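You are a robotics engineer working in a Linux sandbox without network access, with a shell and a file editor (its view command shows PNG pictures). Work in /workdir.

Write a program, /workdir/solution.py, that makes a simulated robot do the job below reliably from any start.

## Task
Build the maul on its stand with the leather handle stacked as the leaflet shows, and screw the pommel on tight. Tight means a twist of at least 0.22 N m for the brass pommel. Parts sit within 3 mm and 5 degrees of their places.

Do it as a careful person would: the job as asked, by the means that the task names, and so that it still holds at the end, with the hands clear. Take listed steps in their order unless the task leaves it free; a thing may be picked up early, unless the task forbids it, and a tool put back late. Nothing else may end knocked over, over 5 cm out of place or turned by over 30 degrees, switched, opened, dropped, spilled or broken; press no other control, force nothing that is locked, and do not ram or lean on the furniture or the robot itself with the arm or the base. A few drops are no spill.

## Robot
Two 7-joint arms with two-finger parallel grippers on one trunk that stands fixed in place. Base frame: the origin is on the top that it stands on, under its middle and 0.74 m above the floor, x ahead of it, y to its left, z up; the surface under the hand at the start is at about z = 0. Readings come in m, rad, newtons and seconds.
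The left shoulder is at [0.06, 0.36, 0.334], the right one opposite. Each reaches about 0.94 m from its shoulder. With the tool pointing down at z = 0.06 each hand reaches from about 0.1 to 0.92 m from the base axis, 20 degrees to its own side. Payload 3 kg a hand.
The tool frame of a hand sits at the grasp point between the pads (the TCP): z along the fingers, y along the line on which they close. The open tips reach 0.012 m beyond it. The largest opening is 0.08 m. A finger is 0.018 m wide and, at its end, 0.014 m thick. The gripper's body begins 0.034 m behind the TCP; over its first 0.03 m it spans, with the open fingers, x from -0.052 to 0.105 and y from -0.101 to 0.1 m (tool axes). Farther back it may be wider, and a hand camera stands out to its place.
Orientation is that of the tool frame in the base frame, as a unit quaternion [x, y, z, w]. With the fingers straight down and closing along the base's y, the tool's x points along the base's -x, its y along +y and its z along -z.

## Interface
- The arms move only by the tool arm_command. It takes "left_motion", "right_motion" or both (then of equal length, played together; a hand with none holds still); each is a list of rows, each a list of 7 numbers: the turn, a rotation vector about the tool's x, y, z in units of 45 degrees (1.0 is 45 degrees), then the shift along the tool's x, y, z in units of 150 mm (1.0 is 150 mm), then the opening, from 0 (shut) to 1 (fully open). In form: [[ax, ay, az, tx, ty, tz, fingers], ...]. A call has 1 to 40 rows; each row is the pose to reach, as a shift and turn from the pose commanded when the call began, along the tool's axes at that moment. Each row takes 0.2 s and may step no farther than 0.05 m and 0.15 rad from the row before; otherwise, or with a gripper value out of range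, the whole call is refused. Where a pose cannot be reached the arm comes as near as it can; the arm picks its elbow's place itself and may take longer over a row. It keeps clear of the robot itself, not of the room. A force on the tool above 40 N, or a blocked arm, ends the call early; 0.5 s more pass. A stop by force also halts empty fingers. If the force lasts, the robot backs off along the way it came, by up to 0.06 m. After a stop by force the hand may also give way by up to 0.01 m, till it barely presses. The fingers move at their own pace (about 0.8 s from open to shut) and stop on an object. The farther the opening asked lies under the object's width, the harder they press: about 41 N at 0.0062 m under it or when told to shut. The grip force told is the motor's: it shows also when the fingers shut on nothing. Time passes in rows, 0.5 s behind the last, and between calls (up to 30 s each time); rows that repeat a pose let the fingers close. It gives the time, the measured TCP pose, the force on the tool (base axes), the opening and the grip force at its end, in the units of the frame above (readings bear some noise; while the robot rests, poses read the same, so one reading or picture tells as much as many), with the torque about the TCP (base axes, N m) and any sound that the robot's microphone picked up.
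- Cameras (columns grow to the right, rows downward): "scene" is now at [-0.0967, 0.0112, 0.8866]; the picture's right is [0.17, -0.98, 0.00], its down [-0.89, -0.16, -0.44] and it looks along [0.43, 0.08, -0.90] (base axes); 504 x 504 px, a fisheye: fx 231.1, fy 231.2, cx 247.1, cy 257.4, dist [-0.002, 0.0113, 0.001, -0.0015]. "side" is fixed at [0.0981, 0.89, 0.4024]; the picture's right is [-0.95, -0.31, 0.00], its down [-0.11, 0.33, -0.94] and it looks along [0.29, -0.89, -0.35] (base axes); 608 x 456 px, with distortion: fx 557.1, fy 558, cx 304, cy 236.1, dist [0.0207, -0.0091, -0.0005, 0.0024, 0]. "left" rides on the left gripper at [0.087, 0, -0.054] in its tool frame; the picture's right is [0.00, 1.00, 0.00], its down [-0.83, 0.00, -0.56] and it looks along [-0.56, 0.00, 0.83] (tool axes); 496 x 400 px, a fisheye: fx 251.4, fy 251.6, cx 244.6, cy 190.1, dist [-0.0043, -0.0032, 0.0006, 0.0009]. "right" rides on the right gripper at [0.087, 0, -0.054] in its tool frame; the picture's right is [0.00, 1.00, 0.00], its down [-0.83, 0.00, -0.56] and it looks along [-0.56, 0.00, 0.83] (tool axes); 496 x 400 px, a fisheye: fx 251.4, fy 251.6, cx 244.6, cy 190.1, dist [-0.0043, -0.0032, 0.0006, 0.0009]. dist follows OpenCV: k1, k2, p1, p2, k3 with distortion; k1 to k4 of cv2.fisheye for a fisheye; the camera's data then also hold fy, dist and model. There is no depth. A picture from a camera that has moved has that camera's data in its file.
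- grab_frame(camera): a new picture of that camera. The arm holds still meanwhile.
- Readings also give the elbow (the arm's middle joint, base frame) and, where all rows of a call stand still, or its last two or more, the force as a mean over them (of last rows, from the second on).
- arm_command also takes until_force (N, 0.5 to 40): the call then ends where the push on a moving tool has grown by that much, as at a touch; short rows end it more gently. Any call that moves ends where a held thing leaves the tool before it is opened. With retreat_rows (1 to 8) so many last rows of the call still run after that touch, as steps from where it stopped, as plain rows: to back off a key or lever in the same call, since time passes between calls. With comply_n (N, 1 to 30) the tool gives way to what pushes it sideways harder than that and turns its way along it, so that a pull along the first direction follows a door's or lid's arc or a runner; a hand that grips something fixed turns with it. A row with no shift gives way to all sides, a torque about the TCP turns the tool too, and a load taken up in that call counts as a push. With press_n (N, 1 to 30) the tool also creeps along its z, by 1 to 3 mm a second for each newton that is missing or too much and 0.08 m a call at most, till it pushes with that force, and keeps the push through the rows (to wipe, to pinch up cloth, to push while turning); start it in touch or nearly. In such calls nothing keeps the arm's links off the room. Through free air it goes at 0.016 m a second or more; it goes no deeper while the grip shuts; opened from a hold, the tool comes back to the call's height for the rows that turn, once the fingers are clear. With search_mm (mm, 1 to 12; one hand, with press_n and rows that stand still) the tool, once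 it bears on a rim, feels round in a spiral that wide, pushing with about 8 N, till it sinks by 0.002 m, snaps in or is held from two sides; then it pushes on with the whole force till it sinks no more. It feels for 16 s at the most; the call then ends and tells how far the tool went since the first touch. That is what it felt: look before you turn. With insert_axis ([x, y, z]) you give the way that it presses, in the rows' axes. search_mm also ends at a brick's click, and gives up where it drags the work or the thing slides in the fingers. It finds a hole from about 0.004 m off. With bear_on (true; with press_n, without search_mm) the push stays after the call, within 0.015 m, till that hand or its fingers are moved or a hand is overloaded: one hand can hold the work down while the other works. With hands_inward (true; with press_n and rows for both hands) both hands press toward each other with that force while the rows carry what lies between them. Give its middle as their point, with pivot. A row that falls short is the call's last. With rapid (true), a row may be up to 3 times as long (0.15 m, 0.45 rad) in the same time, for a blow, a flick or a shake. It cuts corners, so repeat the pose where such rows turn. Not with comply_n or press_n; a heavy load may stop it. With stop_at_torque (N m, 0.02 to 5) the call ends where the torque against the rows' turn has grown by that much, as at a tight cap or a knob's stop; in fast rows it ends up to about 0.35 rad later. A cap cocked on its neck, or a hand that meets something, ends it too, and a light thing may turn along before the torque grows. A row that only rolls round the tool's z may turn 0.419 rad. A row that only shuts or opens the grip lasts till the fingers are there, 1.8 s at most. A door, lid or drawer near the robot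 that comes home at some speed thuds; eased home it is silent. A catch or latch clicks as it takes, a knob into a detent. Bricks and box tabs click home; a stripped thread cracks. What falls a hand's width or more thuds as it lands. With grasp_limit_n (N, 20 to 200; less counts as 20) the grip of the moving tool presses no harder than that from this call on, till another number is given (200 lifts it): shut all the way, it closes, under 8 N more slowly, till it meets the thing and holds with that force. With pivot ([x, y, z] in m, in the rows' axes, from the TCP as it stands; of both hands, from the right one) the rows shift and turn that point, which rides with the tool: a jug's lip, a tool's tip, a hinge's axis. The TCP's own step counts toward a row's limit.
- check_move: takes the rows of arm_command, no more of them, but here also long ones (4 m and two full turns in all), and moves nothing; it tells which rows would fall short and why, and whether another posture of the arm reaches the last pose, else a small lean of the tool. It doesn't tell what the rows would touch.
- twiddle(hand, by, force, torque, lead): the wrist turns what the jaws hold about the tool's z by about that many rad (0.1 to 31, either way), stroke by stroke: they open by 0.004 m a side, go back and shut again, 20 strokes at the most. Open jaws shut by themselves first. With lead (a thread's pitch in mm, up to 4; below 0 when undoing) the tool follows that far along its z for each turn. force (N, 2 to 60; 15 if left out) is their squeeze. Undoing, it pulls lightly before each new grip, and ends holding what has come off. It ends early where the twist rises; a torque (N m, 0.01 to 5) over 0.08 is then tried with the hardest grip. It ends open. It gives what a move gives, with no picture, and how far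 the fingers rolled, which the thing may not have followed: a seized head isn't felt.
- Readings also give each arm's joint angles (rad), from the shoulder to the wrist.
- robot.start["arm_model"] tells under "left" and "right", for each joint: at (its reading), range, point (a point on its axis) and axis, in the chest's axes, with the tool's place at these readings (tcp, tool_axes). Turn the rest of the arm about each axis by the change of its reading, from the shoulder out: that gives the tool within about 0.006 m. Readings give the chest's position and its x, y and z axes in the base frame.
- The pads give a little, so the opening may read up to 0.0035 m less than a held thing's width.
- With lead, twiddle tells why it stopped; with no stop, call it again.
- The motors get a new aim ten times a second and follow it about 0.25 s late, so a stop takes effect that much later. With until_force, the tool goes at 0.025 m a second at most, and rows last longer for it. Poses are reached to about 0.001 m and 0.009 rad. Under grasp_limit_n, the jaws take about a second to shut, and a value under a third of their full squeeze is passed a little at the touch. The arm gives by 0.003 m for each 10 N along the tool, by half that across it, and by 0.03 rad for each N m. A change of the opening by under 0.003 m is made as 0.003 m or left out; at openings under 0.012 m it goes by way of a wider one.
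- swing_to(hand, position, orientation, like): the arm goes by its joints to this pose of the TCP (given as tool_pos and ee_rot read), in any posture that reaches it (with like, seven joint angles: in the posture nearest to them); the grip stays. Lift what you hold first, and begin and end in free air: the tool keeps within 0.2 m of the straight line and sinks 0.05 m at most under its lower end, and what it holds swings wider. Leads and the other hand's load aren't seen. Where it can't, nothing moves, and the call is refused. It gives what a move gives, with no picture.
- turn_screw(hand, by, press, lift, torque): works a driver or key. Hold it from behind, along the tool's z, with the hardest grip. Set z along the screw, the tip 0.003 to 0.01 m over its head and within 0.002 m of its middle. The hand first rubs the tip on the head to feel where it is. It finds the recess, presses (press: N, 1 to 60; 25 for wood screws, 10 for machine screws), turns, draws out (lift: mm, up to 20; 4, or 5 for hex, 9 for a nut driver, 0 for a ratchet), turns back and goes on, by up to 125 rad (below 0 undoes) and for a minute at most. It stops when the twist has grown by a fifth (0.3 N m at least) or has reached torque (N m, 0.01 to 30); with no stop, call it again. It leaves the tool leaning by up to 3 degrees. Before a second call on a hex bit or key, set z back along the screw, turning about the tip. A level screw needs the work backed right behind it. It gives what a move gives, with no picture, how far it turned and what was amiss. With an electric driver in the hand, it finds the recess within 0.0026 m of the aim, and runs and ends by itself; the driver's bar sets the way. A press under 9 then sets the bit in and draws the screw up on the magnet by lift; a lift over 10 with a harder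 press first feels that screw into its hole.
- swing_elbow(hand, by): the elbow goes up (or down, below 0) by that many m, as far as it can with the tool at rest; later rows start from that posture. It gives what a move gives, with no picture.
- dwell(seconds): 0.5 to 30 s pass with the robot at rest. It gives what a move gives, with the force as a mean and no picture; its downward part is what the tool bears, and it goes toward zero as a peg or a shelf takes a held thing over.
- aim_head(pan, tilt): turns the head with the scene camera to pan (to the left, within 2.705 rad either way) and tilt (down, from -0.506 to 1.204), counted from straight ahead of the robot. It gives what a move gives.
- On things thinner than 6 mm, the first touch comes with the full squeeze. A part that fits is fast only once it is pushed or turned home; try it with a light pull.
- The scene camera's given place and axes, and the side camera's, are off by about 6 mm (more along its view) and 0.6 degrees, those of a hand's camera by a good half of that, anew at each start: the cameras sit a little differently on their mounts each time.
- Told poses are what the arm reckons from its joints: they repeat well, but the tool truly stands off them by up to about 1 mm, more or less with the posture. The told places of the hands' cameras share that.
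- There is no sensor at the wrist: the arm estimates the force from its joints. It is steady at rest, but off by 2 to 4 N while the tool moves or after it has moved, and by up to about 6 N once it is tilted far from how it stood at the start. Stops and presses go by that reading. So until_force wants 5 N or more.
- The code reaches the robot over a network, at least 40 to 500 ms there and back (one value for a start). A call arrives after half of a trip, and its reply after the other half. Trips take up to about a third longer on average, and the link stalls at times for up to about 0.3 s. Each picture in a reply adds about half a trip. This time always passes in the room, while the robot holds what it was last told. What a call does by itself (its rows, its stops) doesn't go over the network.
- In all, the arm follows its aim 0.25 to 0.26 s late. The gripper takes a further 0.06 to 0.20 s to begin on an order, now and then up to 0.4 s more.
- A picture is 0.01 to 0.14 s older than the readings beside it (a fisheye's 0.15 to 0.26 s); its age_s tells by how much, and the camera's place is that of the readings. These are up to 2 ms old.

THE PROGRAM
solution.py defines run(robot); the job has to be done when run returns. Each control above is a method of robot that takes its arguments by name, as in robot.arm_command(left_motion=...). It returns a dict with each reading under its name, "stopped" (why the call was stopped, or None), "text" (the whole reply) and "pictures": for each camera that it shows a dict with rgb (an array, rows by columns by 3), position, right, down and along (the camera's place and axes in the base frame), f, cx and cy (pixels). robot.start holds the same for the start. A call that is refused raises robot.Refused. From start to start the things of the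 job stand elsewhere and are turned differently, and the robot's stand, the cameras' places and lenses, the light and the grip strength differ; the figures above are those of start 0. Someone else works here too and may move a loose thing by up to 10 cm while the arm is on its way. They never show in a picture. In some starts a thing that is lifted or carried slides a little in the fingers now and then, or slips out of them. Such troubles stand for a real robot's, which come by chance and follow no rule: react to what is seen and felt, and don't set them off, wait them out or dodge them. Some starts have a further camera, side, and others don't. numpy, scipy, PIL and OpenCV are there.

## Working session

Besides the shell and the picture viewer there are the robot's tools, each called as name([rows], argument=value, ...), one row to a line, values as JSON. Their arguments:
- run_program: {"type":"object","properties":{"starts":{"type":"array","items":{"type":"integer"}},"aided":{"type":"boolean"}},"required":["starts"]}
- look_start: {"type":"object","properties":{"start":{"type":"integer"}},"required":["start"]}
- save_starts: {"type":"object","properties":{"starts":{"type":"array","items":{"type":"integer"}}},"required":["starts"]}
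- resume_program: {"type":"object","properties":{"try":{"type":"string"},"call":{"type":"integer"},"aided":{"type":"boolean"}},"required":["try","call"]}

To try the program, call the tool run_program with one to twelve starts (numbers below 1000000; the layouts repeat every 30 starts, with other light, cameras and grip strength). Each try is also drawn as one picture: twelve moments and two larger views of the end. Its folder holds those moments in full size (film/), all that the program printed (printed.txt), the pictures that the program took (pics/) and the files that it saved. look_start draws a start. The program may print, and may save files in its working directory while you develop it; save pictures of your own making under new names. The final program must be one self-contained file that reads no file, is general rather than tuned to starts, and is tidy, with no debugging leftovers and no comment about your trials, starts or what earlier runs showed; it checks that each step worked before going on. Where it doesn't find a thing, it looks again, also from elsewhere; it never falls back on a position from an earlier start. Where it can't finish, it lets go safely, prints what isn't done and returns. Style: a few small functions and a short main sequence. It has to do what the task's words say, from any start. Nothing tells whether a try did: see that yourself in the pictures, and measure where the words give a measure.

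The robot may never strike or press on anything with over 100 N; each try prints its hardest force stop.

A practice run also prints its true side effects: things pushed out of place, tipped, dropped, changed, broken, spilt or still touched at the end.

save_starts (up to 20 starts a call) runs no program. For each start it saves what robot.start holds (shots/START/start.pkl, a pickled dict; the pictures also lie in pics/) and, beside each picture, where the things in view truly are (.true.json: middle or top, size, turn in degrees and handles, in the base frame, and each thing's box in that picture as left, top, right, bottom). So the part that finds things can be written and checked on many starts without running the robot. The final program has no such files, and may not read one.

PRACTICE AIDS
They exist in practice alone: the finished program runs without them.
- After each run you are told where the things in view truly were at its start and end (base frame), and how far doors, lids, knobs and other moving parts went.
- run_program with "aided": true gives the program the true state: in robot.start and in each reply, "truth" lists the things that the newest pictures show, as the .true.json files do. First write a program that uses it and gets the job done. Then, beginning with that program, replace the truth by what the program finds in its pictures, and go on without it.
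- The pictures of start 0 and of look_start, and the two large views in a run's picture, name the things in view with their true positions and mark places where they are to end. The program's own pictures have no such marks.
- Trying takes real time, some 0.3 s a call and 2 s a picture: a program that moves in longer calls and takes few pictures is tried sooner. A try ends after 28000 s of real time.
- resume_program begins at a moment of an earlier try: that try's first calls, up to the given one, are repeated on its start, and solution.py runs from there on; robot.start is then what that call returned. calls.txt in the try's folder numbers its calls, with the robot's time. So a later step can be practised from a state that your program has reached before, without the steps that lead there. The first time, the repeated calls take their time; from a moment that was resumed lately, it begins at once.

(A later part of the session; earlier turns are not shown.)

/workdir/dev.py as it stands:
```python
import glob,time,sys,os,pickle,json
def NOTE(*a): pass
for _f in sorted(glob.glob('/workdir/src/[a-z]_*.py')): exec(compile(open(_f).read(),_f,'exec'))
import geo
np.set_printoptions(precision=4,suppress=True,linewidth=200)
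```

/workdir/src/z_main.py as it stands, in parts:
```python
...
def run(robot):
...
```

run_program(starts=[305,308,316,317,324,327,300,303,314,319,323,311])

```text
start 305: the program ran to its end; ended at 637 s after 405 calls; force stops 0; side effects: none; picture: runs/042_start305/film.png
truly, at the start (base frame, m): maul stand middle [0.354, 0.065, 0.013], turned 130.0 degrees; maul rod middle [0.332, 0.473, 0.113], turned 145.0 degrees; maul head middle [0.458, 0.416, 0.041], turned -52.0 degrees; brass bolster middle [0.364, 0.232, 0.014], turned -141.0 degrees; black leather disc middle [0.156, -0.122, 0.006], turned -71.0 degrees; turquoise leather spacer middle [0.26, 0.415, 0.02], turned -90.0 degrees; tan leather disc middle [0.407, -0.224, 0.015], turned -58.0 degrees; natural leather disc middle [0.377, 0.365, 0.015], turned -101.0 degrees; red leather spacer middle [0.26, -0.13, 0.02], turned -90.0 degrees; tan leather disc middle [0.214, 0.524, 0.012], turned -100.0 degrees; red leather spacer middle [0.33, -0.34, 0.02], turned -90.0 degrees; natural leather disc middle [0.4, -0.147, 0.015], turned 47.0 degrees; tan leather disc middle [0.26, -0.285, 0.015], turned 170.0 degrees; turquoise leather spacer middle [0.33, -0.27, 0.02], turned -90.0 degrees; black leather disc middle [0.216, 0.47, 0.013], turned -164.0 degrees; steel washer middle [0.26, -0.2, 0.019], turned -90.0 degrees
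truly, at the end (base frame, m): maul stand middle [0.354, 0.065, 0.013], turned 130.0 degrees; maul rod middle [0.354, 0.065, 0.122], turned 73.0 degrees; maul head middle [0.354, 0.065, 0.062], turned -98.0 degrees; brass bolster middle [0.353, 0.065, 0.102], turned 132.0 degrees; black leather disc middle [0.354, 0.065, 0.114], turned -118.0 degrees; turquoise leather spacer middle [0.353, 0.066, 0.197], turned -62.0 degrees; tan leather disc middle [0.354, 0.065, 0.131], turned -32.0 degrees; natural leather disc middle [0.353, 0.066, 0.177], turned -106.0 degrees; red leather spacer middle [0.353, 0.066, 0.168], turned -136.0 degrees; tan leather disc middle [0.353, 0.066, 0.189], turned 107.0 degrees; red leather spacer middle [0.353, 0.065, 0.151], turned -92.0 degrees; natural leather disc middle [0.353, 0.066, 0.143], turned 61.0 degrees; tan leather disc middle [0.353, 0.066, 0.16], turned 154.0 degrees; turquoise leather spacer middle [0.354, 0.065, 0.122], turned -118.0 degrees; black leather disc middle [0.353, 0.065, 0.206], turned 132.0 degrees; steel washer middle [0.353, 0.065, 0.213], turned -120.0 degrees
The maul is built and its pommel is tight.

start 308: the program ran to its end; ended at 883 s after 530 calls; force stops 0; side effects: none; picture: runs/042_start308/film.png
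truly, at the start (base frame, m): maul stand middle [0.353, 0.069, 0.013], turned -118.0 degrees; maul rod middle [0.581, 0.376, 0.014], turned -3.0 degrees; maul head middle [0.34, 0.49, 0.044], turned 21.0 degrees; brass bolster middle [0.373, 0.411, 0.015], turned -47.0 degrees; black leather disc middle [0.132, -0.251, 0.006], turned 167.0 degrees; turquoise leather spacer middle [0.26, 0.41, 0.02], turned -90.0 degrees; tan leather disc middle [0.39, -0.121, 0.015], turned -137.0 degrees; natural leather disc middle [0.362, 0.326, 0.015], turned 81.0 degrees; red leather spacer middle [0.26, -0.13, 0.02], turned -90.0 degrees; tan leather disc middle [0.387, 0.241, 0.015], turned -166.0 degrees; red leather spacer middle [0.33, -0.34, 0.02], turned -90.0 degrees; natural leather disc middle [0.446, -0.211, 0.013], turned 159.0 degrees; tan leather disc middle [0.261, -0.283, 0.015], turned -123.0 degrees; turquoise leather spacer middle [0.33, -0.27, 0.02], turned -90.0 degrees; black leather disc middle [0.208, 0.423, 0.011], turned -179.0 degrees; steel washer middle [0.26, -0.2, 0.019], turned -90.0 degrees
truly, at the end (base frame, m): maul stand middle [0.353, 0.069, 0.013], turned -118.0 degrees; maul rod middle [0.353, 0.069, 0.122], turned -56.0 degrees; maul head middle [0.353, 0.069, 0.062], turned -35.0 degrees; brass bolster middle [0.352, 0.069, 0.102], turned -73.0 degrees; black leather disc middle [0.353, 0.07, 0.206], turned 80.0 degrees; turquoise leather spacer middle [0.353, 0.07, 0.122], turned -116.0 degrees; tan leather disc middle [0.353, 0.069, 0.131], turned -131.0 degrees; natural leather disc middle [0.353, 0.07, 0.143], turned 66.0 degrees; red leather spacer middle [0.352, 0.069, 0.151], turned -131.0 degrees; tan leather disc middle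 [0.353, 0.069, 0.16], turned -175.0 degrees; red leather spacer middle [0.353, 0.069, 0.168], turned -55.0 degrees; natural leather disc middle [0.352, 0.069, 0.177], turned 86.0 degrees; tan leather disc middle [0.353, 0.07, 0.189], turned -177.0 degrees; turquoise leather spacer middle [0.352, 0.07, 0.197], turned -100.0 degrees; black leather disc middle [0.353, 0.07, 0.114], turned 111.0 degrees; steel washer middle [0.352, 0.069, 0.213], turned -116.0 degrees
the rod does not stand; trying again
The maul is built and its pommel is tight.

start 316: the program ran to its end; ended at 989 s after 516 calls; force stops 0; side effects: none; picture: runs/042_start316/film.png
truly, at the start (base frame, m): maul stand middle [0.341, 0.091, 0.013], turned -82.0 degrees; maul rod middle [0.325, 0.711, -0.015], turned 163.0 degrees; maul head middle [0.407, 0.359, 0.044], turned 73.0 degrees; brass bolster middle [0.399, 0.504, 0.015], turned -85.0 degrees; black leather disc middle [0.091, -0.139, 0.006], turned -20.0 degrees; turquoise leather spacer middle [0.258, 0.421, 0.02], turned -90.0 degrees; tan leather disc middle [0.401, -0.162, 0.015], turned 21.0 degrees; natural leather disc middle [0.41, 0.282, 0.015], turned 147.0 degrees; red leather spacer middle [0.26, -0.13, 0.02], turned -90.0 degrees; red leather spacer middle [0.33, -0.34, 0.02], turned -90.0 degrees; natural leather disc middle [0.301, -0.388, 0.012], turned 101.0 degrees; tan leather disc middle [0.117, -0.222, 0.006], turned 30.0 degrees; turquoise leather spacer middle [0.33, -0.27, 0.02], turned -90.0 degrees; black leather disc middle [0.258, 0.351, 0.015], turned -90.0 degrees; steel washer middle [0.26, -0.2, 0.019], turned -90.0 degrees; brass pommel middle [0.332, -0.126, 0.02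], turned 159.0 degrees
truly, at the end (base frame, m): maul stand middle [0.341, 0.091, 0.013], turned -82.0 degrees; maul head middle [0.341, 0.091, 0.062], turned 28.0 degrees; brass bolster middle [0.341, 0.091, 0.102], turned -134.0 degrees; black leather disc middle [0.34, 0.091, 0.206], turned -70.0 degrees; turquoise leather spacer middle [0.341, 0.091, 0.122], turned -109.0 degrees; tan leather disc middle [0.341, 0.092, 0.16], turned 31.0 degrees; natural leather disc middle [0.341, 0.092, 0.143], turned 147.0 degrees; red leather spacer middle [0.34, 0.091, 0.151], turned -123.0 degrees; tan leather disc middle [0.341, 0.091, 0.131], turned -122.0 degrees; red leather spacer middle [0.341, 0.092, 0.168], turned -108.0 degrees; natural leather disc middle [0.34, 0.091, 0.177], turned 27.0 degrees; tan leather disc middle [0.34, 0.091, 0.189], turned -49.0 degrees; turquoise leather spacer middle [0.34, 0.091, 0.197], turned -64.0 degrees; black leather disc middle [0.341, 0.091, 0.114], turned -66.0 degrees; steel washer middle [0.34, 0.091, 0.213], turned -94.0 degrees; brass pommel middle [0.341, 0.091, 0.226], turned -173.0 degrees
no free way for the left arm
no free way for the left arm
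no free way for the left arm
no free way for the left arm
the left arm cannot get there; trying again
no free way for the left arm
no free way for the left arm
the pommel slipped out of the fingers; trying again
The maul is built and its pommel is tight.

start 317: the program ran to its end; ended at 836 s after 494 calls; force stops 0; side effects: none; picture: runs/042_start317/film.png
truly, at the start (base frame, m): maul stand middle [0.277, 0.024, 0.013], turned -30.0 degrees; maul rod middle [0.273, 0.673, 0.002], turned 91.0 degrees; maul head middle [0.388, 0.39, 0.044], turned -177.0 degrees; brass bolster middle [0.339, 0.255, 0.015], turned 23.0 degrees; black leather disc middle [0.1, -0.135, 0.006], turned 44.0 degrees; turquoise leather spacer middle [0.212, 0.424, 0.02], turned -91.0 degrees; tan leather disc middle [0.388, -0.31, 0.015], turned 71.0 degrees; natural leather disc middle [0.21, 0.284, 0.015], turned -91.0 degrees; red leather spacer middle [0.21, -0.13, 0.02], turned -90.0 degrees; tan leather disc middle [0.26, 0.438, 0.015], turned -11.0 degrees; red leather spacer middle [0.28, -0.34, 0.02], turned -90.0 degrees; natural leather disc middle [0.359, -0.102, 0.015], turned 121.0 degrees; tan leather disc middle [0.207, -0.312, 0.015], turned 98.0 degrees; turquoise leather spacer middle [0.28, -0.27, 0.02], turned -90.0 degrees; black leather disc middle [0.347, 0.503, 0.015], turned -159.0 degrees; steel washer middle [0.21, -0.2, 0.019], turned -90.0 degrees
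truly, at the end (base frame, m): maul stand middle [0.277, 0.024, 0.013], turned -30.0 degrees; maul rod middle [0.277, 0.024, 0.122], turned -27.0 degrees; maul head middle [0.276, 0.024, 0.062], turned 144.0 degrees; brass bolster middle [0.277, 0.024, 0.102], turned 172.0 degrees; black leather disc middle [0.276, 0.024, 0.206], turned 46.0 degrees; turquoise leather spacer middle [0.276, 0.024, 0.197], turned -137.0 degrees; tan leather disc middle [0.276, 0.024, 0.189], turned 86.0 degrees; natural leather disc middle [0.276, 0.024, 0.177], turned -60.0 degrees; red leather spacer middle [0.276, 0.024, 0.151], turned -105.0 degrees; tan leather disc middle [0.276, 0.024, 0.16], turned -70.0 degrees; red leather spacer middle [0.276, 0.024, 0.168], turned -90.0 degrees; natural leather disc middle [0.276, 0.024, 0.143], turned 107.0 degrees; tan leather disc middle [0.276, 0.024, 0.131], turned 88.0 degrees; turquoise leather spacer middle [0.276, 0.024, 0.122], turned -90.0 degrees; black leather disc middle [0.276, 0.024, 0.114], turned 113.0 degrees; steel washer middle [0.276, 0.024, 0.213], turned -120.0 degrees
the bolster slipped out of the fingers; trying again
The maul is built and its pommel is tight.

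start 324: the program ran to its end; ended at 716 s after 443 calls; force stops 0; side effects: none; picture: runs/042_start324/film.png
truly, at the start (base frame, m): maul stand middle [0.356, 0.009, 0.013], turned 160.0 degrees; maul rod middle [0.362, 0.631, 0.0], turned 5.0 degrees; maul head middle [0.367, 0.258, 0.044], turned 117.0 degrees; brass bolster middle [0.453, 0.304, 0.011], turned -123.0 degrees; black leather disc middle [0.206, -0.381, 0.011], turned -64.0 degrees; turquoise leather spacer middle [0.26, 0.36, 0.02], turned -90.0 degrees; tan leather disc middle [0.348, -0.182, 0.015], turned -22.0 degrees; natural leather disc middle [0.26, 0.22, 0.015], turned -90.0 degrees; red leather spacer middle [0.26, -0.18, 0.02], turned -90.0 degrees; tan leather disc middle [0.368, 0.362, 0.015], turned 132.0 degrees; red leather spacer middle [0.33, -0.39, 0.02], turned -90.0 degrees; natural leather disc middle [0.382, -0.32, 0.015], turned 80.0 degrees; tan leather disc middle [0.193, -0.236, 0.006], turned -141.0 degrees; turquoise leather spacer middle [0.33, -0.32, 0.02], turned -90.0 degrees; black leather disc middle [0.438, 0.413, 0.015], turned -166.0 degrees; steel washer middle [0.26, -0.25, 0.019], turned -90.0 degrees
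truly, at the end (base frame, m): maul stand middle [0.356, 0.008, 0.013], turned 160.0 degrees; maul rod middle [0.356, 0.008, 0.122], turned 103.0 degrees; maul head middle [0.356, 0.008, 0.062], turned 100.0 degrees; brass bolster middle [0.356, 0.008, 0.102], turned -170.0 degrees; black leather disc middle [0.356, 0.008, 0.206], turned -92.0 degrees; turquoise leather spacer middle [0.356, 0.008, 0.122], turned -62.0 degrees; tan leather disc middle [0.356, 0.008, 0.131], turned -38.0 degrees; natural leather disc middle [0.356, 0.008, 0.177], turned -76.0 degrees; red leather spacer middle [0.356, 0.008, 0.151], turned -107.0 degrees; tan leather disc middle [0.356, 0.008, 0.189], turned 115.0 degrees; red leather spacer middle [0.356, 0.008, 0.168], turned -46.0 degrees; natural leather disc middle [0.356, 0.008, 0.143], turned 106.0 degrees; tan leather disc middle [0.356, 0.008, 0.16], turned -172.0 degrees; turquoise leather spacer middle [0.356, 0.008, 0.197], turned -77.0 degrees; black leather disc middle [0.356, 0.008, 0.114], turned 133.0 degrees; steel washer middle [0.356, 0.008, 0.213], turned -107.0 degrees
The maul is built and its pommel is tight.

start 327: the program ran to its end; ended at 677 s after 423 calls; force stops 0; side effects: none; picture: runs/042_start327/film.png
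truly, at the start (base frame, m): maul stand middle [0.257, -0.024, 0.013], turned -31.0 degrees; maul rod middle [0.354, 0.391, 0.113], turned -123.0 degrees; maul head middle [0.398, 0.292, 0.041], turned 64.0 degrees; brass bolster middle [0.315, 0.198, 0.015], turned -6.0 degrees; black leather disc middle [0.033, -0.206, 0.006], turned 129.0 degrees; turquoise leather spacer middle [0.2, 0.36, 0.02], turned -87.0 degrees; tan leather disc middle [0.334, -0.419, 0.015], turned 2.0 degrees; natural leather disc middle [0.207, 0.22, 0.015], turned -87.0 degrees; red leather spacer middle [0.21, -0.18, 0.02], turned -90.0 degrees; tan leather disc middle [0.346, 0.465, 0.015], turned 37.0 degrees; red leather spacer middle [0.28, -0.39, 0.02], turned -90.0 degrees; natural leather disc middle [0.367, -0.177, 0.015], turned -81.0 degrees; tan leather disc middle [0.121, -0.22, 0.006], turned -29.0 degrees; turquoise leather spacer middle [0.28, -0.32, 0.02], turned -90.0 degrees; black leather disc middle [0.205, 0.444, 0.015], turned 37.0 degrees; steel washer middle [0.21, -0.25, 0.019], turned -90.0 degrees
truly, at the end (base frame, m): maul stand middle [0.257, -0.024, 0.013], turned -31.0 degrees; maul rod middle [0.257, -0.024, 0.122], turned -148.0 degrees; maul head middle [0.256, -0.025, 0.062], turned 20.0 degrees; brass bolster middle [0.257, -0.024, 0.102], turned -4.0 degrees; black leather disc middle [0.256, -0.025, 0.206], turned 116.0 degrees; turquoise leather spacer middle [0.257, -0.025, 0.122], turned -99.0 degrees; tan leather disc middle [0.257, -0.024, 0.16], turned 64.0 degrees; natural leather disc middle [0.257, -0.024, 0.143], turned -70.0 degrees; red leather spacer middle [0.256, -0.025, 0.168], turned -57.0 degrees; tan leather disc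 middle [0.257, -0.024, 0.131], turned -8.0 degrees; red leather spacer middle [0.257, -0.024, 0.151], turned -57.0 degrees; natural leather disc middle [0.257, -0.025, 0.177], turned -64.0 degrees; tan leather disc middle [0.257, -0.024, 0.189], turned -86.0 degrees; turquoise leather spacer middle [0.257, -0.024, 0.197], turned -73.0 degrees; black leather disc middle [0.256, -0.024, 0.114], turned -4.0 degrees; steel washer middle [0.257, -0.024, 0.213], turned -89.0 degrees
The maul is built and its pommel is tight.

start 300: the program ran to its end; ended at 640 s after 407 calls; force stops 0; side effects: none; picture: runs/042_start300/film.png
truly, at the start (base frame, m): maul stand middle [0.351, 0.009, 0.013], turned -153.0 degrees; maul rod middle [0.348, 0.41, 0.113], turned 13.0 degrees; maul head middle [0.396, 0.222, 0.044], turned 44.0 degrees; brass bolster middle [0.42, 0.302, 0.015], turned -80.0 degrees; black leather disc middle [0.161, -0.158, 0.006], turned 16.0 degrees; turquoise leather spacer middle [0.251, 0.349, 0.02], turned -91.0 degrees; tan leather disc middle [0.407, -0.202, 0.015], turned -15.0 degrees; natural leather disc middle [0.25, 0.209, 0.015], turned -91.0 degrees; red leather spacer middle [0.26, -0.18, 0.02], turned -90.0 degrees; tan leather disc middle [0.421, 0.403, 0.015], turned 78.0 degrees; red leather spacer middle [0.33, -0.39, 0.02], turned -90.0 degrees; natural leather disc middle [0.369, -0.15, 0.015], turned 174.0 degrees; tan leather disc middle [0.165, -0.251, 0.006], turned 180.0 degrees; turquoise leather spacer middle [0.33, -0.32, 0.02], turned -90.0 degrees; black leather disc middle [0.273, 0.414, 0.015], turned -57.0 degrees; steel washer middle [0.26, -0.25, 0.019], turned -90.0 degrees
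truly, at the end (base frame, m): maul stand middle [0.351, 0.009, 0.013], turned -153.0 degrees; maul rod middle [0.351, 0.009, 0.122], turned -29.0 degrees; maul head middle [0.351, 0.009, 0.062], turned 59.0 degrees; brass bolster middle [0.351, 0.009, 0.102], turned -110.0 degrees; black leather disc middle [0.352, 0.009, 0.114], turned -43.0 degrees; turquoise leather spacer middle [0.351, 0.009, 0.197], turned -46.0 degrees; tan leather disc middle [0.351, 0.009, 0.131], turned 60.0 degrees; natural leather disc middle [0.351, 0.009, 0.177], turned -60.0 degrees; red leather spacer middle [0.351, 0.009, 0.151], turned -121.0 degrees; tan leather disc middle [0.351, 0.009, 0.189], turned 47.0 degrees; red leather spacer middle [0.351, 0.009, 0.168], turned -75.0 degrees; natural leather disc middle [0.351, 0.009, 0.143], turned -129.0 degrees; tan leather disc middle [0.351, 0.009, 0.16], turned 137.0 degrees; turquoise leather spacer middle [0.351, 0.009, 0.122], turned -105.0 degrees; black leather disc middle [0.351, 0.009, 0.206], turned -73.0 degrees; steel washer middle [0.351, 0.009, 0.213], turned -105.0 degrees
The maul is built and its pommel is tight.

start 303: the program ran to its end; ended at 853 s after 461 calls; force stops 0; side effects: none; picture: runs/042_start303/film.png
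truly, at the start (base frame, m): maul stand middle [0.297, -0.068, 0.013], turned 85.0 degrees; maul rod middle [0.581, 0.258, 0.014], turned 177.0 degrees; maul head middle [0.373, 0.165, 0.044], turned -2.0 degrees; brass bolster middle [0.353, 0.414, 0.015], turned 64.0 degrees; black leather disc middle [0.149, -0.199, 0.006], turned -14.0 degrees; turquoise leather spacer middle [0.26, 0.31, 0.02], turned -90.0 degrees; tan leather disc middle [0.439, -0.328, 0.015], turned -175.0 degrees; natural leather disc middle [0.254, 0.414, 0.015], turned -7.0 degrees; red leather spacer middle [0.26, -0.23, 0.02], turned -90.0 degrees; tan leather disc middle [0.439, 0.327, 0.015], turned -69.0 degrees; red leather spacer middle [0.33, -0.44, 0.02], turned -90.0 degrees; natural leather disc middle [0.412, -0.251, 0.015], turned -141.0 degrees; tan leather disc middle [0.235, -0.37, 0.015], turned -61.0 degrees; turquoise leather spacer middle [0.33, -0.37, 0.02], turned -90.0 degrees; black leather disc middle [0.279, 0.359, 0.015], turned 3.0 degrees; steel washer middle [0.26, -0.3, 0.019], turned -90.0 degrees
truly, at the end (base frame, m): maul stand middle [0.297, -0.068, 0.013], turned 85.0 degrees; maul rod middle [0.297, -0.068, 0.122], turned -152.0 degrees; maul head middle [0.297, -0.069, 0.062], turned 11.0 degrees; brass bolster middle [0.297, -0.068, 0.102], turned 0.0 degrees; black leather disc middle [0.296, -0.068, 0.206], turned -36.0 degrees; turquoise leather spacer middle [0.296, -0.068, 0.122], turned -97.0 degrees; tan leather disc middle [0.296, -0.068, 0.131], turned -138.0 degrees; natural leather disc middle [0.297, -0.068, 0.143], turned -29.0 degrees; red leather spacer middle [0.297, -0.068, 0.151], turned -29.0 degrees; tan leather disc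 middle [0.297, -0.068, 0.16], turned -109.0 degrees; red leather spacer middle [0.296, -0.068, 0.168], turned -92.0 degrees; natural leather disc middle [0.296, -0.068, 0.177], turned -127.0 degrees; tan leather disc middle [0.296, -0.068, 0.189], turned -60.0 degrees; turquoise leather spacer middle [0.296, -0.068, 0.197], turned -44.0 degrees; black leather disc middle [0.297, -0.068, 0.114], turned -22.0 degrees; steel washer middle [0.296, -0.068, 0.213], turned -97.0 degrees
the bolster slipped out of the fingers; trying again
The maul is built and its pommel is tight.

start 314: the program ran to its end; ended at 786 s after 468 calls; force stops 0; side effects: none; picture: runs/042_start314/film.png
truly, at the start (base frame, m): maul stand middle [0.312, 0.022, 0.013], turned 177.0 degrees; maul rod middle [0.363, 0.456, 0.113], turned -92.0 degrees; maul head middle [0.451, 0.416, 0.041], turned 139.0 degrees; brass bolster middle [0.373, 0.279, 0.015], turned 156.0 degrees; black leather disc middle [0.222, -0.276, 0.015], turned 19.0 degrees; turquoise leather spacer middle [0.257, 0.434, 0.02], turned -92.0 degrees; tan leather disc middle [0.422, -0.291, 0.015], turned -38.0 degrees; natural leather disc middle [0.365, 0.346, 0.015], turned 8.0 degrees; red leather spacer middle [0.26, -0.13, 0.02], turned -90.0 degrees; tan leather disc middle [0.284, 0.532, 0.015], turned 39.0 degrees; red leather spacer middle [0.33, -0.34, 0.02], turned -90.0 degrees; natural leather disc middle [0.362, -0.169, 0.015], turned -71.0 degrees; tan leather disc middle [0.119, -0.244, 0.006], turned -178.0 degrees; turquoise leather spacer middle [0.33, -0.27, 0.02], turned -90.0 degrees; black leather disc middle [0.397, 0.531, 0.015], turned -148.0 degrees; steel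 washer middle [0.26, -0.2, 0.019], turned -90.0 degrees
truly, at the end (base frame, m): maul stand middle [0.312, 0.022, 0.013], turned 177.0 degrees; maul rod middle [0.312, 0.022, 0.122], turned -59.0 degrees; maul head middle [0.313, 0.022, 0.062], turned 155.0 degrees; brass bolster middle [0.313, 0.021, 0.102], turned -170.0 degrees; black leather disc middle [0.312, 0.022, 0.114], turned -11.0 degrees; turquoise leather spacer middle [0.313, 0.021, 0.122], turned -114.0 degrees; tan leather disc middle [0.312, 0.022, 0.189], turned 17.0 degrees; natural leather disc middle [0.312, 0.021, 0.177], turned -21.0 degrees; red leather spacer middle [0.312, 0.022, 0.151], turned -120.0 degrees; tan leather disc middle [0.313, 0.021, 0.131], turned -14.0 degrees; red leather spacer middle [0.312, 0.022, 0.168], turned -60.0 degrees; natural leather disc middle [0.313, 0.022, 0.143], turned -42.0 degrees; tan leather disc middle [0.312, 0.022, 0.16], turned 134.0 degrees; turquoise leather spacer middle [0.312, 0.021, 0.197], turned -120.0 degrees; black leather disc middle [0.312, 0.021, 0.206], turned 166.0 degrees; steel washer middle [0.312, 0.021, 0.213], turned -120.0 degrees
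the head slipped out of the fingers; trying again
The maul is built and its pommel is tight.

start 319: the program ran to its end; ended at 664 s after 418 calls; force stops 0; side effects: none; picture: runs/042_start319/film.png
truly, at the start (base frame, m): maul stand middle [0.358, -0.196, 0.013], turned 153.0 degrees; maul rod middle [0.364, 0.333, 0.113], turned 89.0 degrees; maul head middle [0.358, 0.159, 0.044], turned -90.0 degrees; brass bolster middle [0.444, 0.211, 0.011], turned 106.0 degrees; black leather disc middle [0.235, -0.461, 0.015], turned -180.0 degrees; turquoise leather spacer middle [0.252, 0.224, 0.02], turned -90.0 degrees; tan leather disc middle [0.4, -0.538, 0.015], turned 58.0 degrees; natural leather disc middle [0.207, 0.322, 0.013], turned 125.0 degrees; red leather spacer middle [0.26, -0.33, 0.02], turned -90.0 degrees; tan leather disc middle [0.365, 0.06, 0.015], turned -119.0 degrees; red leather spacer middle [0.33, -0.54, 0.02], turned -90.0 degrees; natural leather disc middle [0.402, -0.339, 0.015], turned -92.0 degrees; tan leather disc middle [0.235, -0.555, 0.015], turned -40.0 degrees; turquoise leather spacer middle [0.33, -0.47, 0.02], turned -90.0 degrees; black leather disc middle [0.422, 0.274, 0.015], turned -86.0 degrees; steel washer middle [0.26, -0.4, 0.019], turned -90.0 degrees
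truly, at the end (base frame, m): maul stand middle [0.358, -0.196, 0.013], turned 153.0 degrees; maul rod middle [0.358, -0.196, 0.122], turned 156.0 degrees; maul head middle [0.358, -0.196, 0.062], turned 111.0 degrees; brass bolster middle [0.358, -0.196, 0.102], turned -7.0 degrees; black leather disc middle [0.358, -0.197, 0.114], turned -114.0 degrees; turquoise leather spacer middle [0.358, -0.197, 0.122], turned -24.0 degrees; tan leather disc middle [0.358, -0.197, 0.189], turned 77.0 degrees; natural leather disc middle [0.358, -0.196, 0.177], turned -163.0 degrees; red leather spacer middle [0.358, -0.197, 0.151], turned -24.0 degrees; tan leather disc middle [0.358, -0.196, 0.131], turned 133.0 degrees; red leather spacer middle [0.358, -0.197, 0.168], turned -54.0 degrees; natural leather disc middle [0.358, -0.197, 0.143], turned -68.0 degrees; tan leather disc middle [0.358, -0.197, 0.16], turned 11.0 degrees; turquoise leather spacer middle [0.358, -0.197, 0.197], turned -68.0 degrees; black leather disc middle [0.358, -0.197, 0.206], turned 145.0 degrees; steel washer middle [0.358, -0.197, 0.213], turned -54.0 degrees
The maul is built and its pommel is tight.

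start 323: the program ran to its end; ended at 724 s after 432 calls; force stops 0; side effects: none; picture: runs/042_start323/film.png
truly, at the start (base frame, m): maul stand middle [0.326, -0.059, 0.013], turned 81.0 degrees; maul rod middle [0.586, 0.369, 0.014], turned 98.0 degrees; maul head middle [0.334, 0.363, 0.044], turned -89.0 degrees; brass bolster middle [0.417, 0.261, 0.015], turned 31.0 degrees; black leather disc middle [0.226, -0.35, 0.015], turned 13.0 degrees; turquoise leather spacer middle [0.256, 0.328, 0.02], turned -91.0 degrees; tan leather disc middle [0.248, -0.483, 0.014], turned -68.0 degrees; natural leather disc middle [0.365, 0.192, 0.015], turned 155.0 degrees; red leather spacer middle [0.26, -0.23, 0.02], turned -90.0 degrees; tan leather disc middle [0.257, 0.398, 0.015], turned -91.0 degrees; red leather spacer middle [0.33, -0.44, 0.02], turned -90.0 degrees; natural leather disc middle [0.377, -0.225, 0.015], turned -58.0 degrees; tan leather disc middle [0.21, -0.231, 0.011], turned 172.0 degrees; turquoise leather spacer middle [0.33, -0.37, 0.02], turned -90.0 degrees; black leather disc middle [0.254, 0.258, 0.015], turned -91.0 degrees; steel washer middle [0.26, -0.3, 0.019], turned -90.0 degrees
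truly, at the end (base frame, m): maul stand middle [0.326, -0.059, 0.013], turned 81.0 degrees; maul rod middle [0.326, -0.059, 0.122], turned 24.0 degrees; maul head middle [0.326, -0.058, 0.062], turned -95.0 degrees; brass bolster middle [0.326, -0.058, 0.102], turned 25.0 degrees; black leather disc middle [0.326, -0.058, 0.205], turned 22.0 degrees; turquoise leather spacer middle [0.326, -0.058, 0.197], turned -68.0 degrees; tan leather disc middle [0.326, -0.059, 0.189], turned -97.0 degrees; natural leather disc middle [0.326, -0.059, 0.177], turned 179.0 degrees; red leather spacer middle [0.326, -0.059, 0.151], turned -65.0 degrees; tan leather disc middle [0.325, -0.058, 0.131], turned -94.0 degrees; red leather spacer middle [0.326, -0.059, 0.168], turned 1.0 degrees; natural leather disc middle [0.326, -0.059, 0.143], turned -65.0 degrees; tan leather disc middle [0.325, -0.059, 0.16], turned -179.0 degrees; turquoise leather spacer middle [0.325, -0.058, 0.122], turned -64.0 degrees; black leather disc middle [0.325, -0.058, 0.114], turned -34.0 degrees; steel washer middle [0.326, -0.058, 0.213], turned -96.0 degrees
The maul is built and its pommel is tight.

start 311: the program ran to its end; ended at 642 s after 407 calls; force stops 0; side effects: none; picture: runs/042_start311/film.png
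truly, at the start (base frame, m): maul stand middle [0.307, 0.029, 0.013], turned 48.0 degrees; maul rod middle [0.43, 0.441, 0.113], turned -21.0 degrees; maul head middle [0.414, 0.354, 0.044], turned 37.0 degrees; brass bolster middle [0.401, 0.25, 0.015], turned 6.0 degrees; black leather disc middle [0.28, -0.34, 0.015], turned -39.0 degrees; turquoise leather spacer middle [0.26, 0.41, 0.02], turned -90.0 degrees; tan leather disc middle [0.338, -0.134, 0.015], turned -75.0 degrees; natural leather disc middle [0.342, 0.444, 0.015], turned 95.0 degrees; red leather spacer middle [0.262, -0.143, 0.02], turned -90.0 degrees; tan leather disc middle [0.356, 0.506, 0.015], turned 53.0 degrees; red leather spacer middle [0.332, -0.353, 0.02], turned -90.0 degrees; natural leather disc middle [0.402, -0.179, 0.015], turned 146.0 degrees; tan leather disc middle [0.132, -0.108, 0.006], turned 9.0 degrees; turquoise leather spacer middle [0.332, -0.283, 0.02], turned -90.0 degrees; black leather disc middle [0.204, 0.439, 0.01], turned 4.0 degrees; steel washer middle [0.262, -0.213, 0.019], turned -90.0 degrees
truly, at the end (base frame, m): maul stand middle [0.307, 0.029, 0.013], turned 47.0 degrees; maul rod middle [0.307, 0.029, 0.122], turned -10.0 degrees; maul head middle [0.307, 0.029, 0.062], turned 13.0 degrees; brass bolster middle [0.307, 0.029, 0.102], turned -21.0 degrees; black leather disc middle [0.307, 0.029, 0.206], turned -34.0 degrees; turquoise leather spacer middle [0.307, 0.029, 0.122], turned -74.0 degrees; tan leather disc middle [0.307, 0.029, 0.16], turned -54.0 degrees; natural leather disc middle [0.307, 0.029, 0.143], turned 35.0 degrees; red leather spacer middle [0.307, 0.029, 0.168], turned -100.0 degrees; tan leather disc middle [0.307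, 0.029, 0.131], turned -22.0 degrees; red leather spacer middle [0.307, 0.029, 0.151], turned -70.0 degrees; natural leather disc middle [0.307, 0.029, 0.177], turned 154.0 degrees; tan leather disc middle [0.307, 0.029, 0.189], turned -44.0 degrees; turquoise leather spacer middle [0.307, 0.029, 0.197], turned -114.0 degrees; black leather disc middle [0.307, 0.029, 0.114], turned -26.0 degrees; steel washer middle [0.307, 0.029, 0.213], turned -84.0 degrees
The maul is built and its pommel is tight.
```

View /workdir/runs/042_start303/film.png

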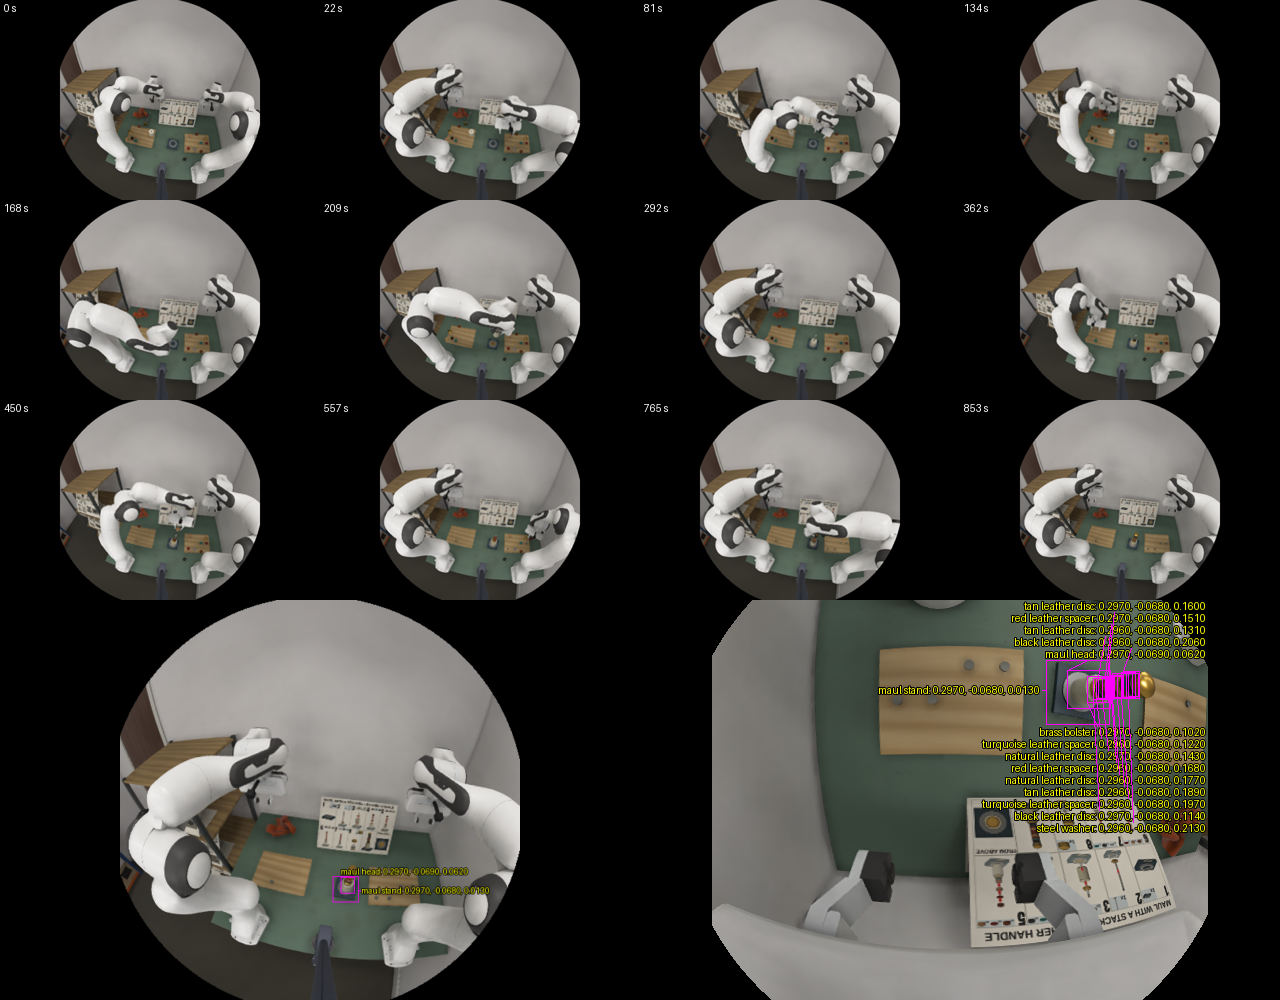

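```bash
cd /workdir; ls runs/042_start308 runs/042_start308/film; ls runs/042_start308/pics | wc -l; sed -n 45,175p runs/042_start308/calls.txt | cut -c1-150
```

```text
runs/042_start308:
calls.txt
film
film.png
pics
printed.txt
solution.py

runs/042_start308/film:
00_0s.png
01_24s.png
02_75s.png
03_125s.png
04_157s.png
05_196s.png
06_290s.png
07_364s.png
08_455s.png
09_564s.png
10_735s.png
11_883s.png
208
45 80.5 s dwell
46 80.7 s grab_frame
47 83.4 s swing_to
48 84.5 s dwell
49 84.7 s grab_frame
50 112.0 s swing_to
51 113.9 s swing_to
52 115.1 s dwell
53 115.2 s grab_frame
54 116.8 s arm_command
55 117.0 s grab_frame
56 118.1 s arm_command
57 120.4 s arm_command
58 121.6 s arm_command
59 123.1 s arm_command
60 124.8 s arm_command
61 128.3 s swing_to
62 131.8 s swing_to
63 132.9 s dwell
64 134.2 s arm_command
65 137.0 s arm_command
66 138.2 s arm_command
67 140.3 s arm_command
68 142.9 s swing_to
69 144.0 s dwell
70 144.2 s grab_frame
71 145.7 s arm_command
72 145.9 s grab_frame
73 147.1 s arm_command
74 149.3 s arm_command
75 150.6 s arm_command
76 151.8 s arm_command
77 153.7 s arm_command
78 155.0 s swing_to
79 156.1 s dwell
80 157.4 s arm_command
81 160.6 s arm_command
82 161.8 s arm_command
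83 163.9 s arm_command
84 166.4 s swing_to
85 167.5 s dwell
86 167.7 s grab_frame
87 169.2 s arm_command
88 169.4 s grab_frame
89 170.6 s arm_command
90 172.8 s arm_command
91 174.2 s arm_command
92 175.5 s arm_command
93 177.4 s arm_command
94 178.6 s swing_to
95 179.7 s dwell
96 181.0 s arm_command
97 184.0 s arm_command
98 185.2 s arm_command
99 187.3 s arm_command
100 189.7 s swing_to
101 190.9 s dwell
102 191.0 s grab_frame
103 192.6 s arm_command
104 192.7 s grab_frame
105 194.0 s arm_command
106 196.2 s arm_command
107 197.5 s arm_command
108 199.0 s arm_command
109 200.6 s arm_command
110 201.8 s swing_to
111 203.0 s dwell
112 204.2 s arm_command
113 207.2 s arm_command
114 208.5 s arm_command
115 210.5 s arm_command
116 212.8 s arm_command
117 214.8 s swing_to
118 217.5 s swing_to
119 219.0 s swing_to
120 220.2 s dwell
121 220.3 s grab_frame
122 222.3 s swing_to
123 223.5 s dwell
124 223.6 s grab_frame
125 225.6 s swing_to
126 226.8 s dwell
127 227.0 s grab_frame
128 228.8 s swing_to
129 230.1 s swing_to
130 231.2 s dwell
131 231.4 s grab_frame
132 233.9 s swing_to
133 235.1 s dwell
134 235.3 s grab_frame
135 237.1 s swing_to
136 238.2 s dwell
137 238.4 s grab_frame
138 241.2 s swing_to
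139 242.4 s dwell
140 242.5 s grab_frame
141 271.0 s swing_to
142 274.1 s swing_to
143 275.3 s dwell
144 275.5 s grab_frame
145 277.0 s arm_command
146 277.1 s grab_frame
147 278.3 s arm_command
148 280.6 s arm_command
149 281.9 s arm_command
150 283.1 s arm_command
151 285.0 s arm_command
152 290.1 s swing_to
153 293.4 s swing_to
154 294.5 s dwell
155 295.8 s arm_command
156 298.6 s arm_command
157 299.8 s arm_command
158 301.6 s arm_command
159 304.0 s swing_to
160 305.5 s swing_to
161 307.7 s swing_to
162 308.8 s dwell
163 308.9 s grab_frame
164 310.5 s arm_command
165 310.7 s grab_frame
166 315.0 s arm_command
167 317.2 s arm_command
168 318.5 s arm_command
169 320.0 s arm_command
170 321.6 s arm_command
171 323.5 s swing_to
172 324.6 s dwell
173 324.8 s grab_frame
174 326.9 s arm_command
175 328.0 s arm_command
```

```bash
cd /workdir && ls runs/042_start308/pics | grep png | sed -n 15,40p | tr '\n' ' '; echo; sed -n 48,150p runs/042_start316/calls.txt | cut -d' ' -f1,2,4 | tr '\n' ';'; echo; ls runs/042_start316/film; ls runs/042_start316/pics | grep png | sed -n 15,40p | tr '\n' ' '; cat dry.py
```

```text
043_right.png 048_left.png 052_left.png 056_left.png 059_left.png 064_left.png 066_left.png 085_left.png 087_left.png 104_left.png 106_left.png 122_left.png 124_left.png 144_left.png 147_left.png 150_left.png 155_right.png 158_right.png 161_right.png 164_right.png 169_right.png 171_right.png 190_left.png 192_left.png 201_left.png 207_left.png 
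48 93.9 dwell;49 94.3 grab_frame;50 122.1 swing_to;51 124.3 swing_to;52 126.3 swing_to;53 128.7 swing_to;54 130.0 dwell;55 130.4 grab_frame;56 132.2 arm_command;57 132.6 grab_frame;58 134.1 arm_command;59 136.6 arm_command;60 138.8 arm_command;61 141.3 arm_command;62 143.6 arm_command;63 154.2 arm_command;64 162.5 swing_to;65 164.8 swing_to;66 168.0 swing_to;67 171.4 swing_to;68 173.6 swing_to;69 174.9 dwell;70 176.4 arm_command;71 179.6 arm_command;72 180.9 arm_command;73 183.2 arm_command;74 185.9 arm_command;75 190.7 swing_to;76 193.2 swing_to;77 194.6 dwell;78 195.0 grab_frame;79 197.0 swing_to;80 198.4 dwell;81 198.8 grab_frame;82 201.0 swing_to;83 202.3 dwell;84 202.7 grab_frame;85 204.9 swing_to;86 206.9 swing_to;87 208.3 dwell;88 208.7 grab_frame;89 211.1 swing_to;90 212.5 dwell;91 212.9 grab_frame;92 214.7 swing_to;93 216.0 dwell;94 216.4 grab_frame;95 218.8 swing_to;96 220.1 dwell;97 220.5 grab_frame;98 248.8 swing_to;99 252.1 swing_to;100 253.5 dwell;101 253.9 grab_frame;102 255.8 arm_command;103 256.1 grab_frame;104 257.7 arm_command;105 260.2 arm_command;106 261.6 arm_command;107 263.1 arm_command;108 265.3 arm_command;109 268.0 swing_to;110 271.6 swing_to;111 274.9 swing_to;112 276.3 dwell;113 277.8 arm_command;114 281.1 arm_command;115 282.6 arm_command;116 284.7 arm_command;117 288.0 swing_to;118 289.9 swing_to;119 291.3 dwell;120 291.7 grab_frame;121 293.5 arm_command;122 293.9 grab_frame;123 298.4 arm_command;124 300.9 arm_command;125 302.2 arm_command;126 303.7 arm_command;127 305.7 arm_command;128 308.0 swing_to;129 309.4 dwell;130 309.8 grab_frame;131 312.1 arm_command;132 313.4 arm_command;133 315.8 arm_command;134 317.4 arm_command;135 319.1 arm_command;136 319.4 grab_frame;137 322.1 swing_to;138 323.4 dwell;139 323.8 grab_frame;140 325.7 arm_command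;141 326.1 grab_frame;142 328.2 arm_command;143 330.5 arm_command;144 332.5 arm_command;145 334.0 arm_command;146 335.9 arm_command;147 338.1 swing_to;148 339.5 dwell;149 339.9 grab_frame;150 341.9 arm_command;
00_0s.png
01_22s.png
02_79s.png
03_129s.png
04_171s.png
05_212s.png
06_326s.png
07_402s.png
08_498s.png
09_615s.png
10_847s.png
11_989s.png
045_right.png 050_left.png 054_left.png 057_left.png 061_left.png 069_left.png 071_left.png 098_left.png 101_left.png 105_left.png 109_right.png 113_right.png 116_right.png 119_right.png 124_right.png 126_right.png 146_left.png 149_left.png 158_left.png 164_left.png 167_left.png 170_left.png 178_left.png 185_left.png 188_left.png 191_left.png import dev
from data import *
M=pickle.load(open('mounts.pkl','rb'))
class Fake:
    class Refused(Exception): pass
    def __init__(s,st): s.start=st; s.swings=0; s.w=0.03
    def state(s,arm,q):
        p,R=arm.frames(q)[-1]; return {arm.side+'_joint angles':q,arm.side+'_tool_pos':p,arm.side+'_ee_rot':Rotation.from_matrix(R).as_quat(),'stopped':None}
    def dwell(s,**k): return {}
    def swing_to(s,hand,like,**k): s.swings+=1; return s.state(getattr(s.shop,hand),np.array(like))
    def arm_command(s,**k):
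        side='left' if 'left_motion' in k else 'right'; arm=getattr(s.shop,side); r=np.array(k[side+'_motion'][-1])
        p=arm.p+arm.R@r[3:6]*0.15; R=arm.R@Rotation.from_rotvec(r[:3]*np.pi/4).as_matrix()
        q=arm.follow(arm.follow(arm.q,p,R)[-1],p,R)[-1]
        if arm.slack(q)<0.005: print('   !limit',sys._getframe(3).f_code.co_name,q.round(1))
        return {**s.state(arm,q),side+'_width':max(r[6]*0.08,s.w)}
LATEST={num(r)%30:os.path.basename(r) for r in sorted(glob.glob('/workdir/runs/019_*')+glob.glob('/workdir/runs/02[3-6]_*'))}
LATEST[26]='011_start26'
RUNS=[LATEST[k] for k in sorted(LATEST)]
def setup(run):
    f=Fake(geo.start(num(run)%30)); S=f.shop=Shop(f); st=sorted(glob.glob(f'/workdir/runs/{run}/state/*.pkl'))
    mounts=dict(zip(('left','right'),[a[2] for a in pickle.load(open(st[1],'rb'))['arms']])) if st else {s:M[run,s] for s in('left','right')}
    V=[view(d,mounts[d['side']]) for d in recs(run)[:6]]
    S.room=trace_room(V); S.take_stock(V); return f,S
def cached(run):
    fn=f'/tmp/stock2_{run}.pkl'
    f=Fake(geo.start(num(run)%30)); S=f.shop=Shop(f)
    if not os.path.exists(fn):
        _,S0=setup(run); pickle.dump((S0.maul.__dict__,[t.__dict__ for t in S0.loose],S0.heights,S0.bare,S0.room.__dict__),open(fn,'wb'))
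    m,l,S.heights,S.bare,r=pickle.load(open(fn,'rb')); S.room=Room(**r); S.maul=Thing(**m); S.loose=[Thing(**t) for t in l]; S.surveyed=True
    return f,S
if __name__=='__main__':
  dev.NOTE=lambda t,*a:t=='guard' and print('   !guard',sys._getframe(2).f_code.co_name,a[0],a[1].round(3)[[0,-1]])
  dev.Arm.look=lambda s:None; dev.recognise=lambda shop,th,v:setattr(shop.robot,'w',th.width) or True; dev.measure=lambda *a:None; dev.sits_right=lambda *a:True
  for run in RUNS:
    if len(sys.argv)>1 and str(num(run)%30) not in sys.argv[1:]: continue
    t0=time.time(); f,S=cached(run); print(num(run)%30,end=' '); raise_hands(S); out=[]
    op=dev.pick
    if os.environ.get('ORD'):
        for t in S.loose: t.score=float(os.environ['ORD'])*t.p[0]
    def pk(shop,th):
        f.w=th.width; sc=th.score; a=op(shop,th); l=np.degrees(np.arccos(np.clip(-a.held.R[2,2],-1,1))); (l>45 or th.cramped or th.kind=='rod' or a.shoulder[1]*th.p[1]<0) and out.append('%s%s%d'%(th.kind[:3]+'^'*th.cramped+(':'+th.taken_by if th.lies else ''),a.side[0].upper(),l)); return a
    dev.pick=pk
    for k in LEAFLET:
        try: build_on(S,k)
        except Trouble as e:
            import traceback; out.append('FAIL %s: %s %s'%(k,e,[x.name for x in traceback.extract_tb(e.__traceback__)][-2])); c=[t for t in S.loose if t.kind==k]; c and S.loose.remove(best(c)); S.add(k)
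            for a in S.arms: a.held=None
            raise_hands(S)
    dev.pick=op
    print(' '.join(out),'swings',f.swings,'%.0fs'%(time.time()-t0))
```

```bash
cd /workdir && python - <<'EOF'
import cv2,numpy as np
def g(run,names):
    out=[]
    for n in names:
        i=cv2.imread(f'runs/{run}/pics/{n}.png'); i=cv2.resize(i,(400,322)); cv2.putText(i,run[-3:]+' '+n,(3,15),0,0.5,(0,255,255),1); out.append(i)
    return out
a=g('042_start308',['064_left','085_left','104_left','122_left','169_right','190_left'])+g('042_start316',['069_left','124_right','146_left'])
cv2.imwrite('v/m.png',np.vstack([np.hstack(a[i:i+3]) for i in range(0,9,3)]))
EOF
```

```text
(no output)
```

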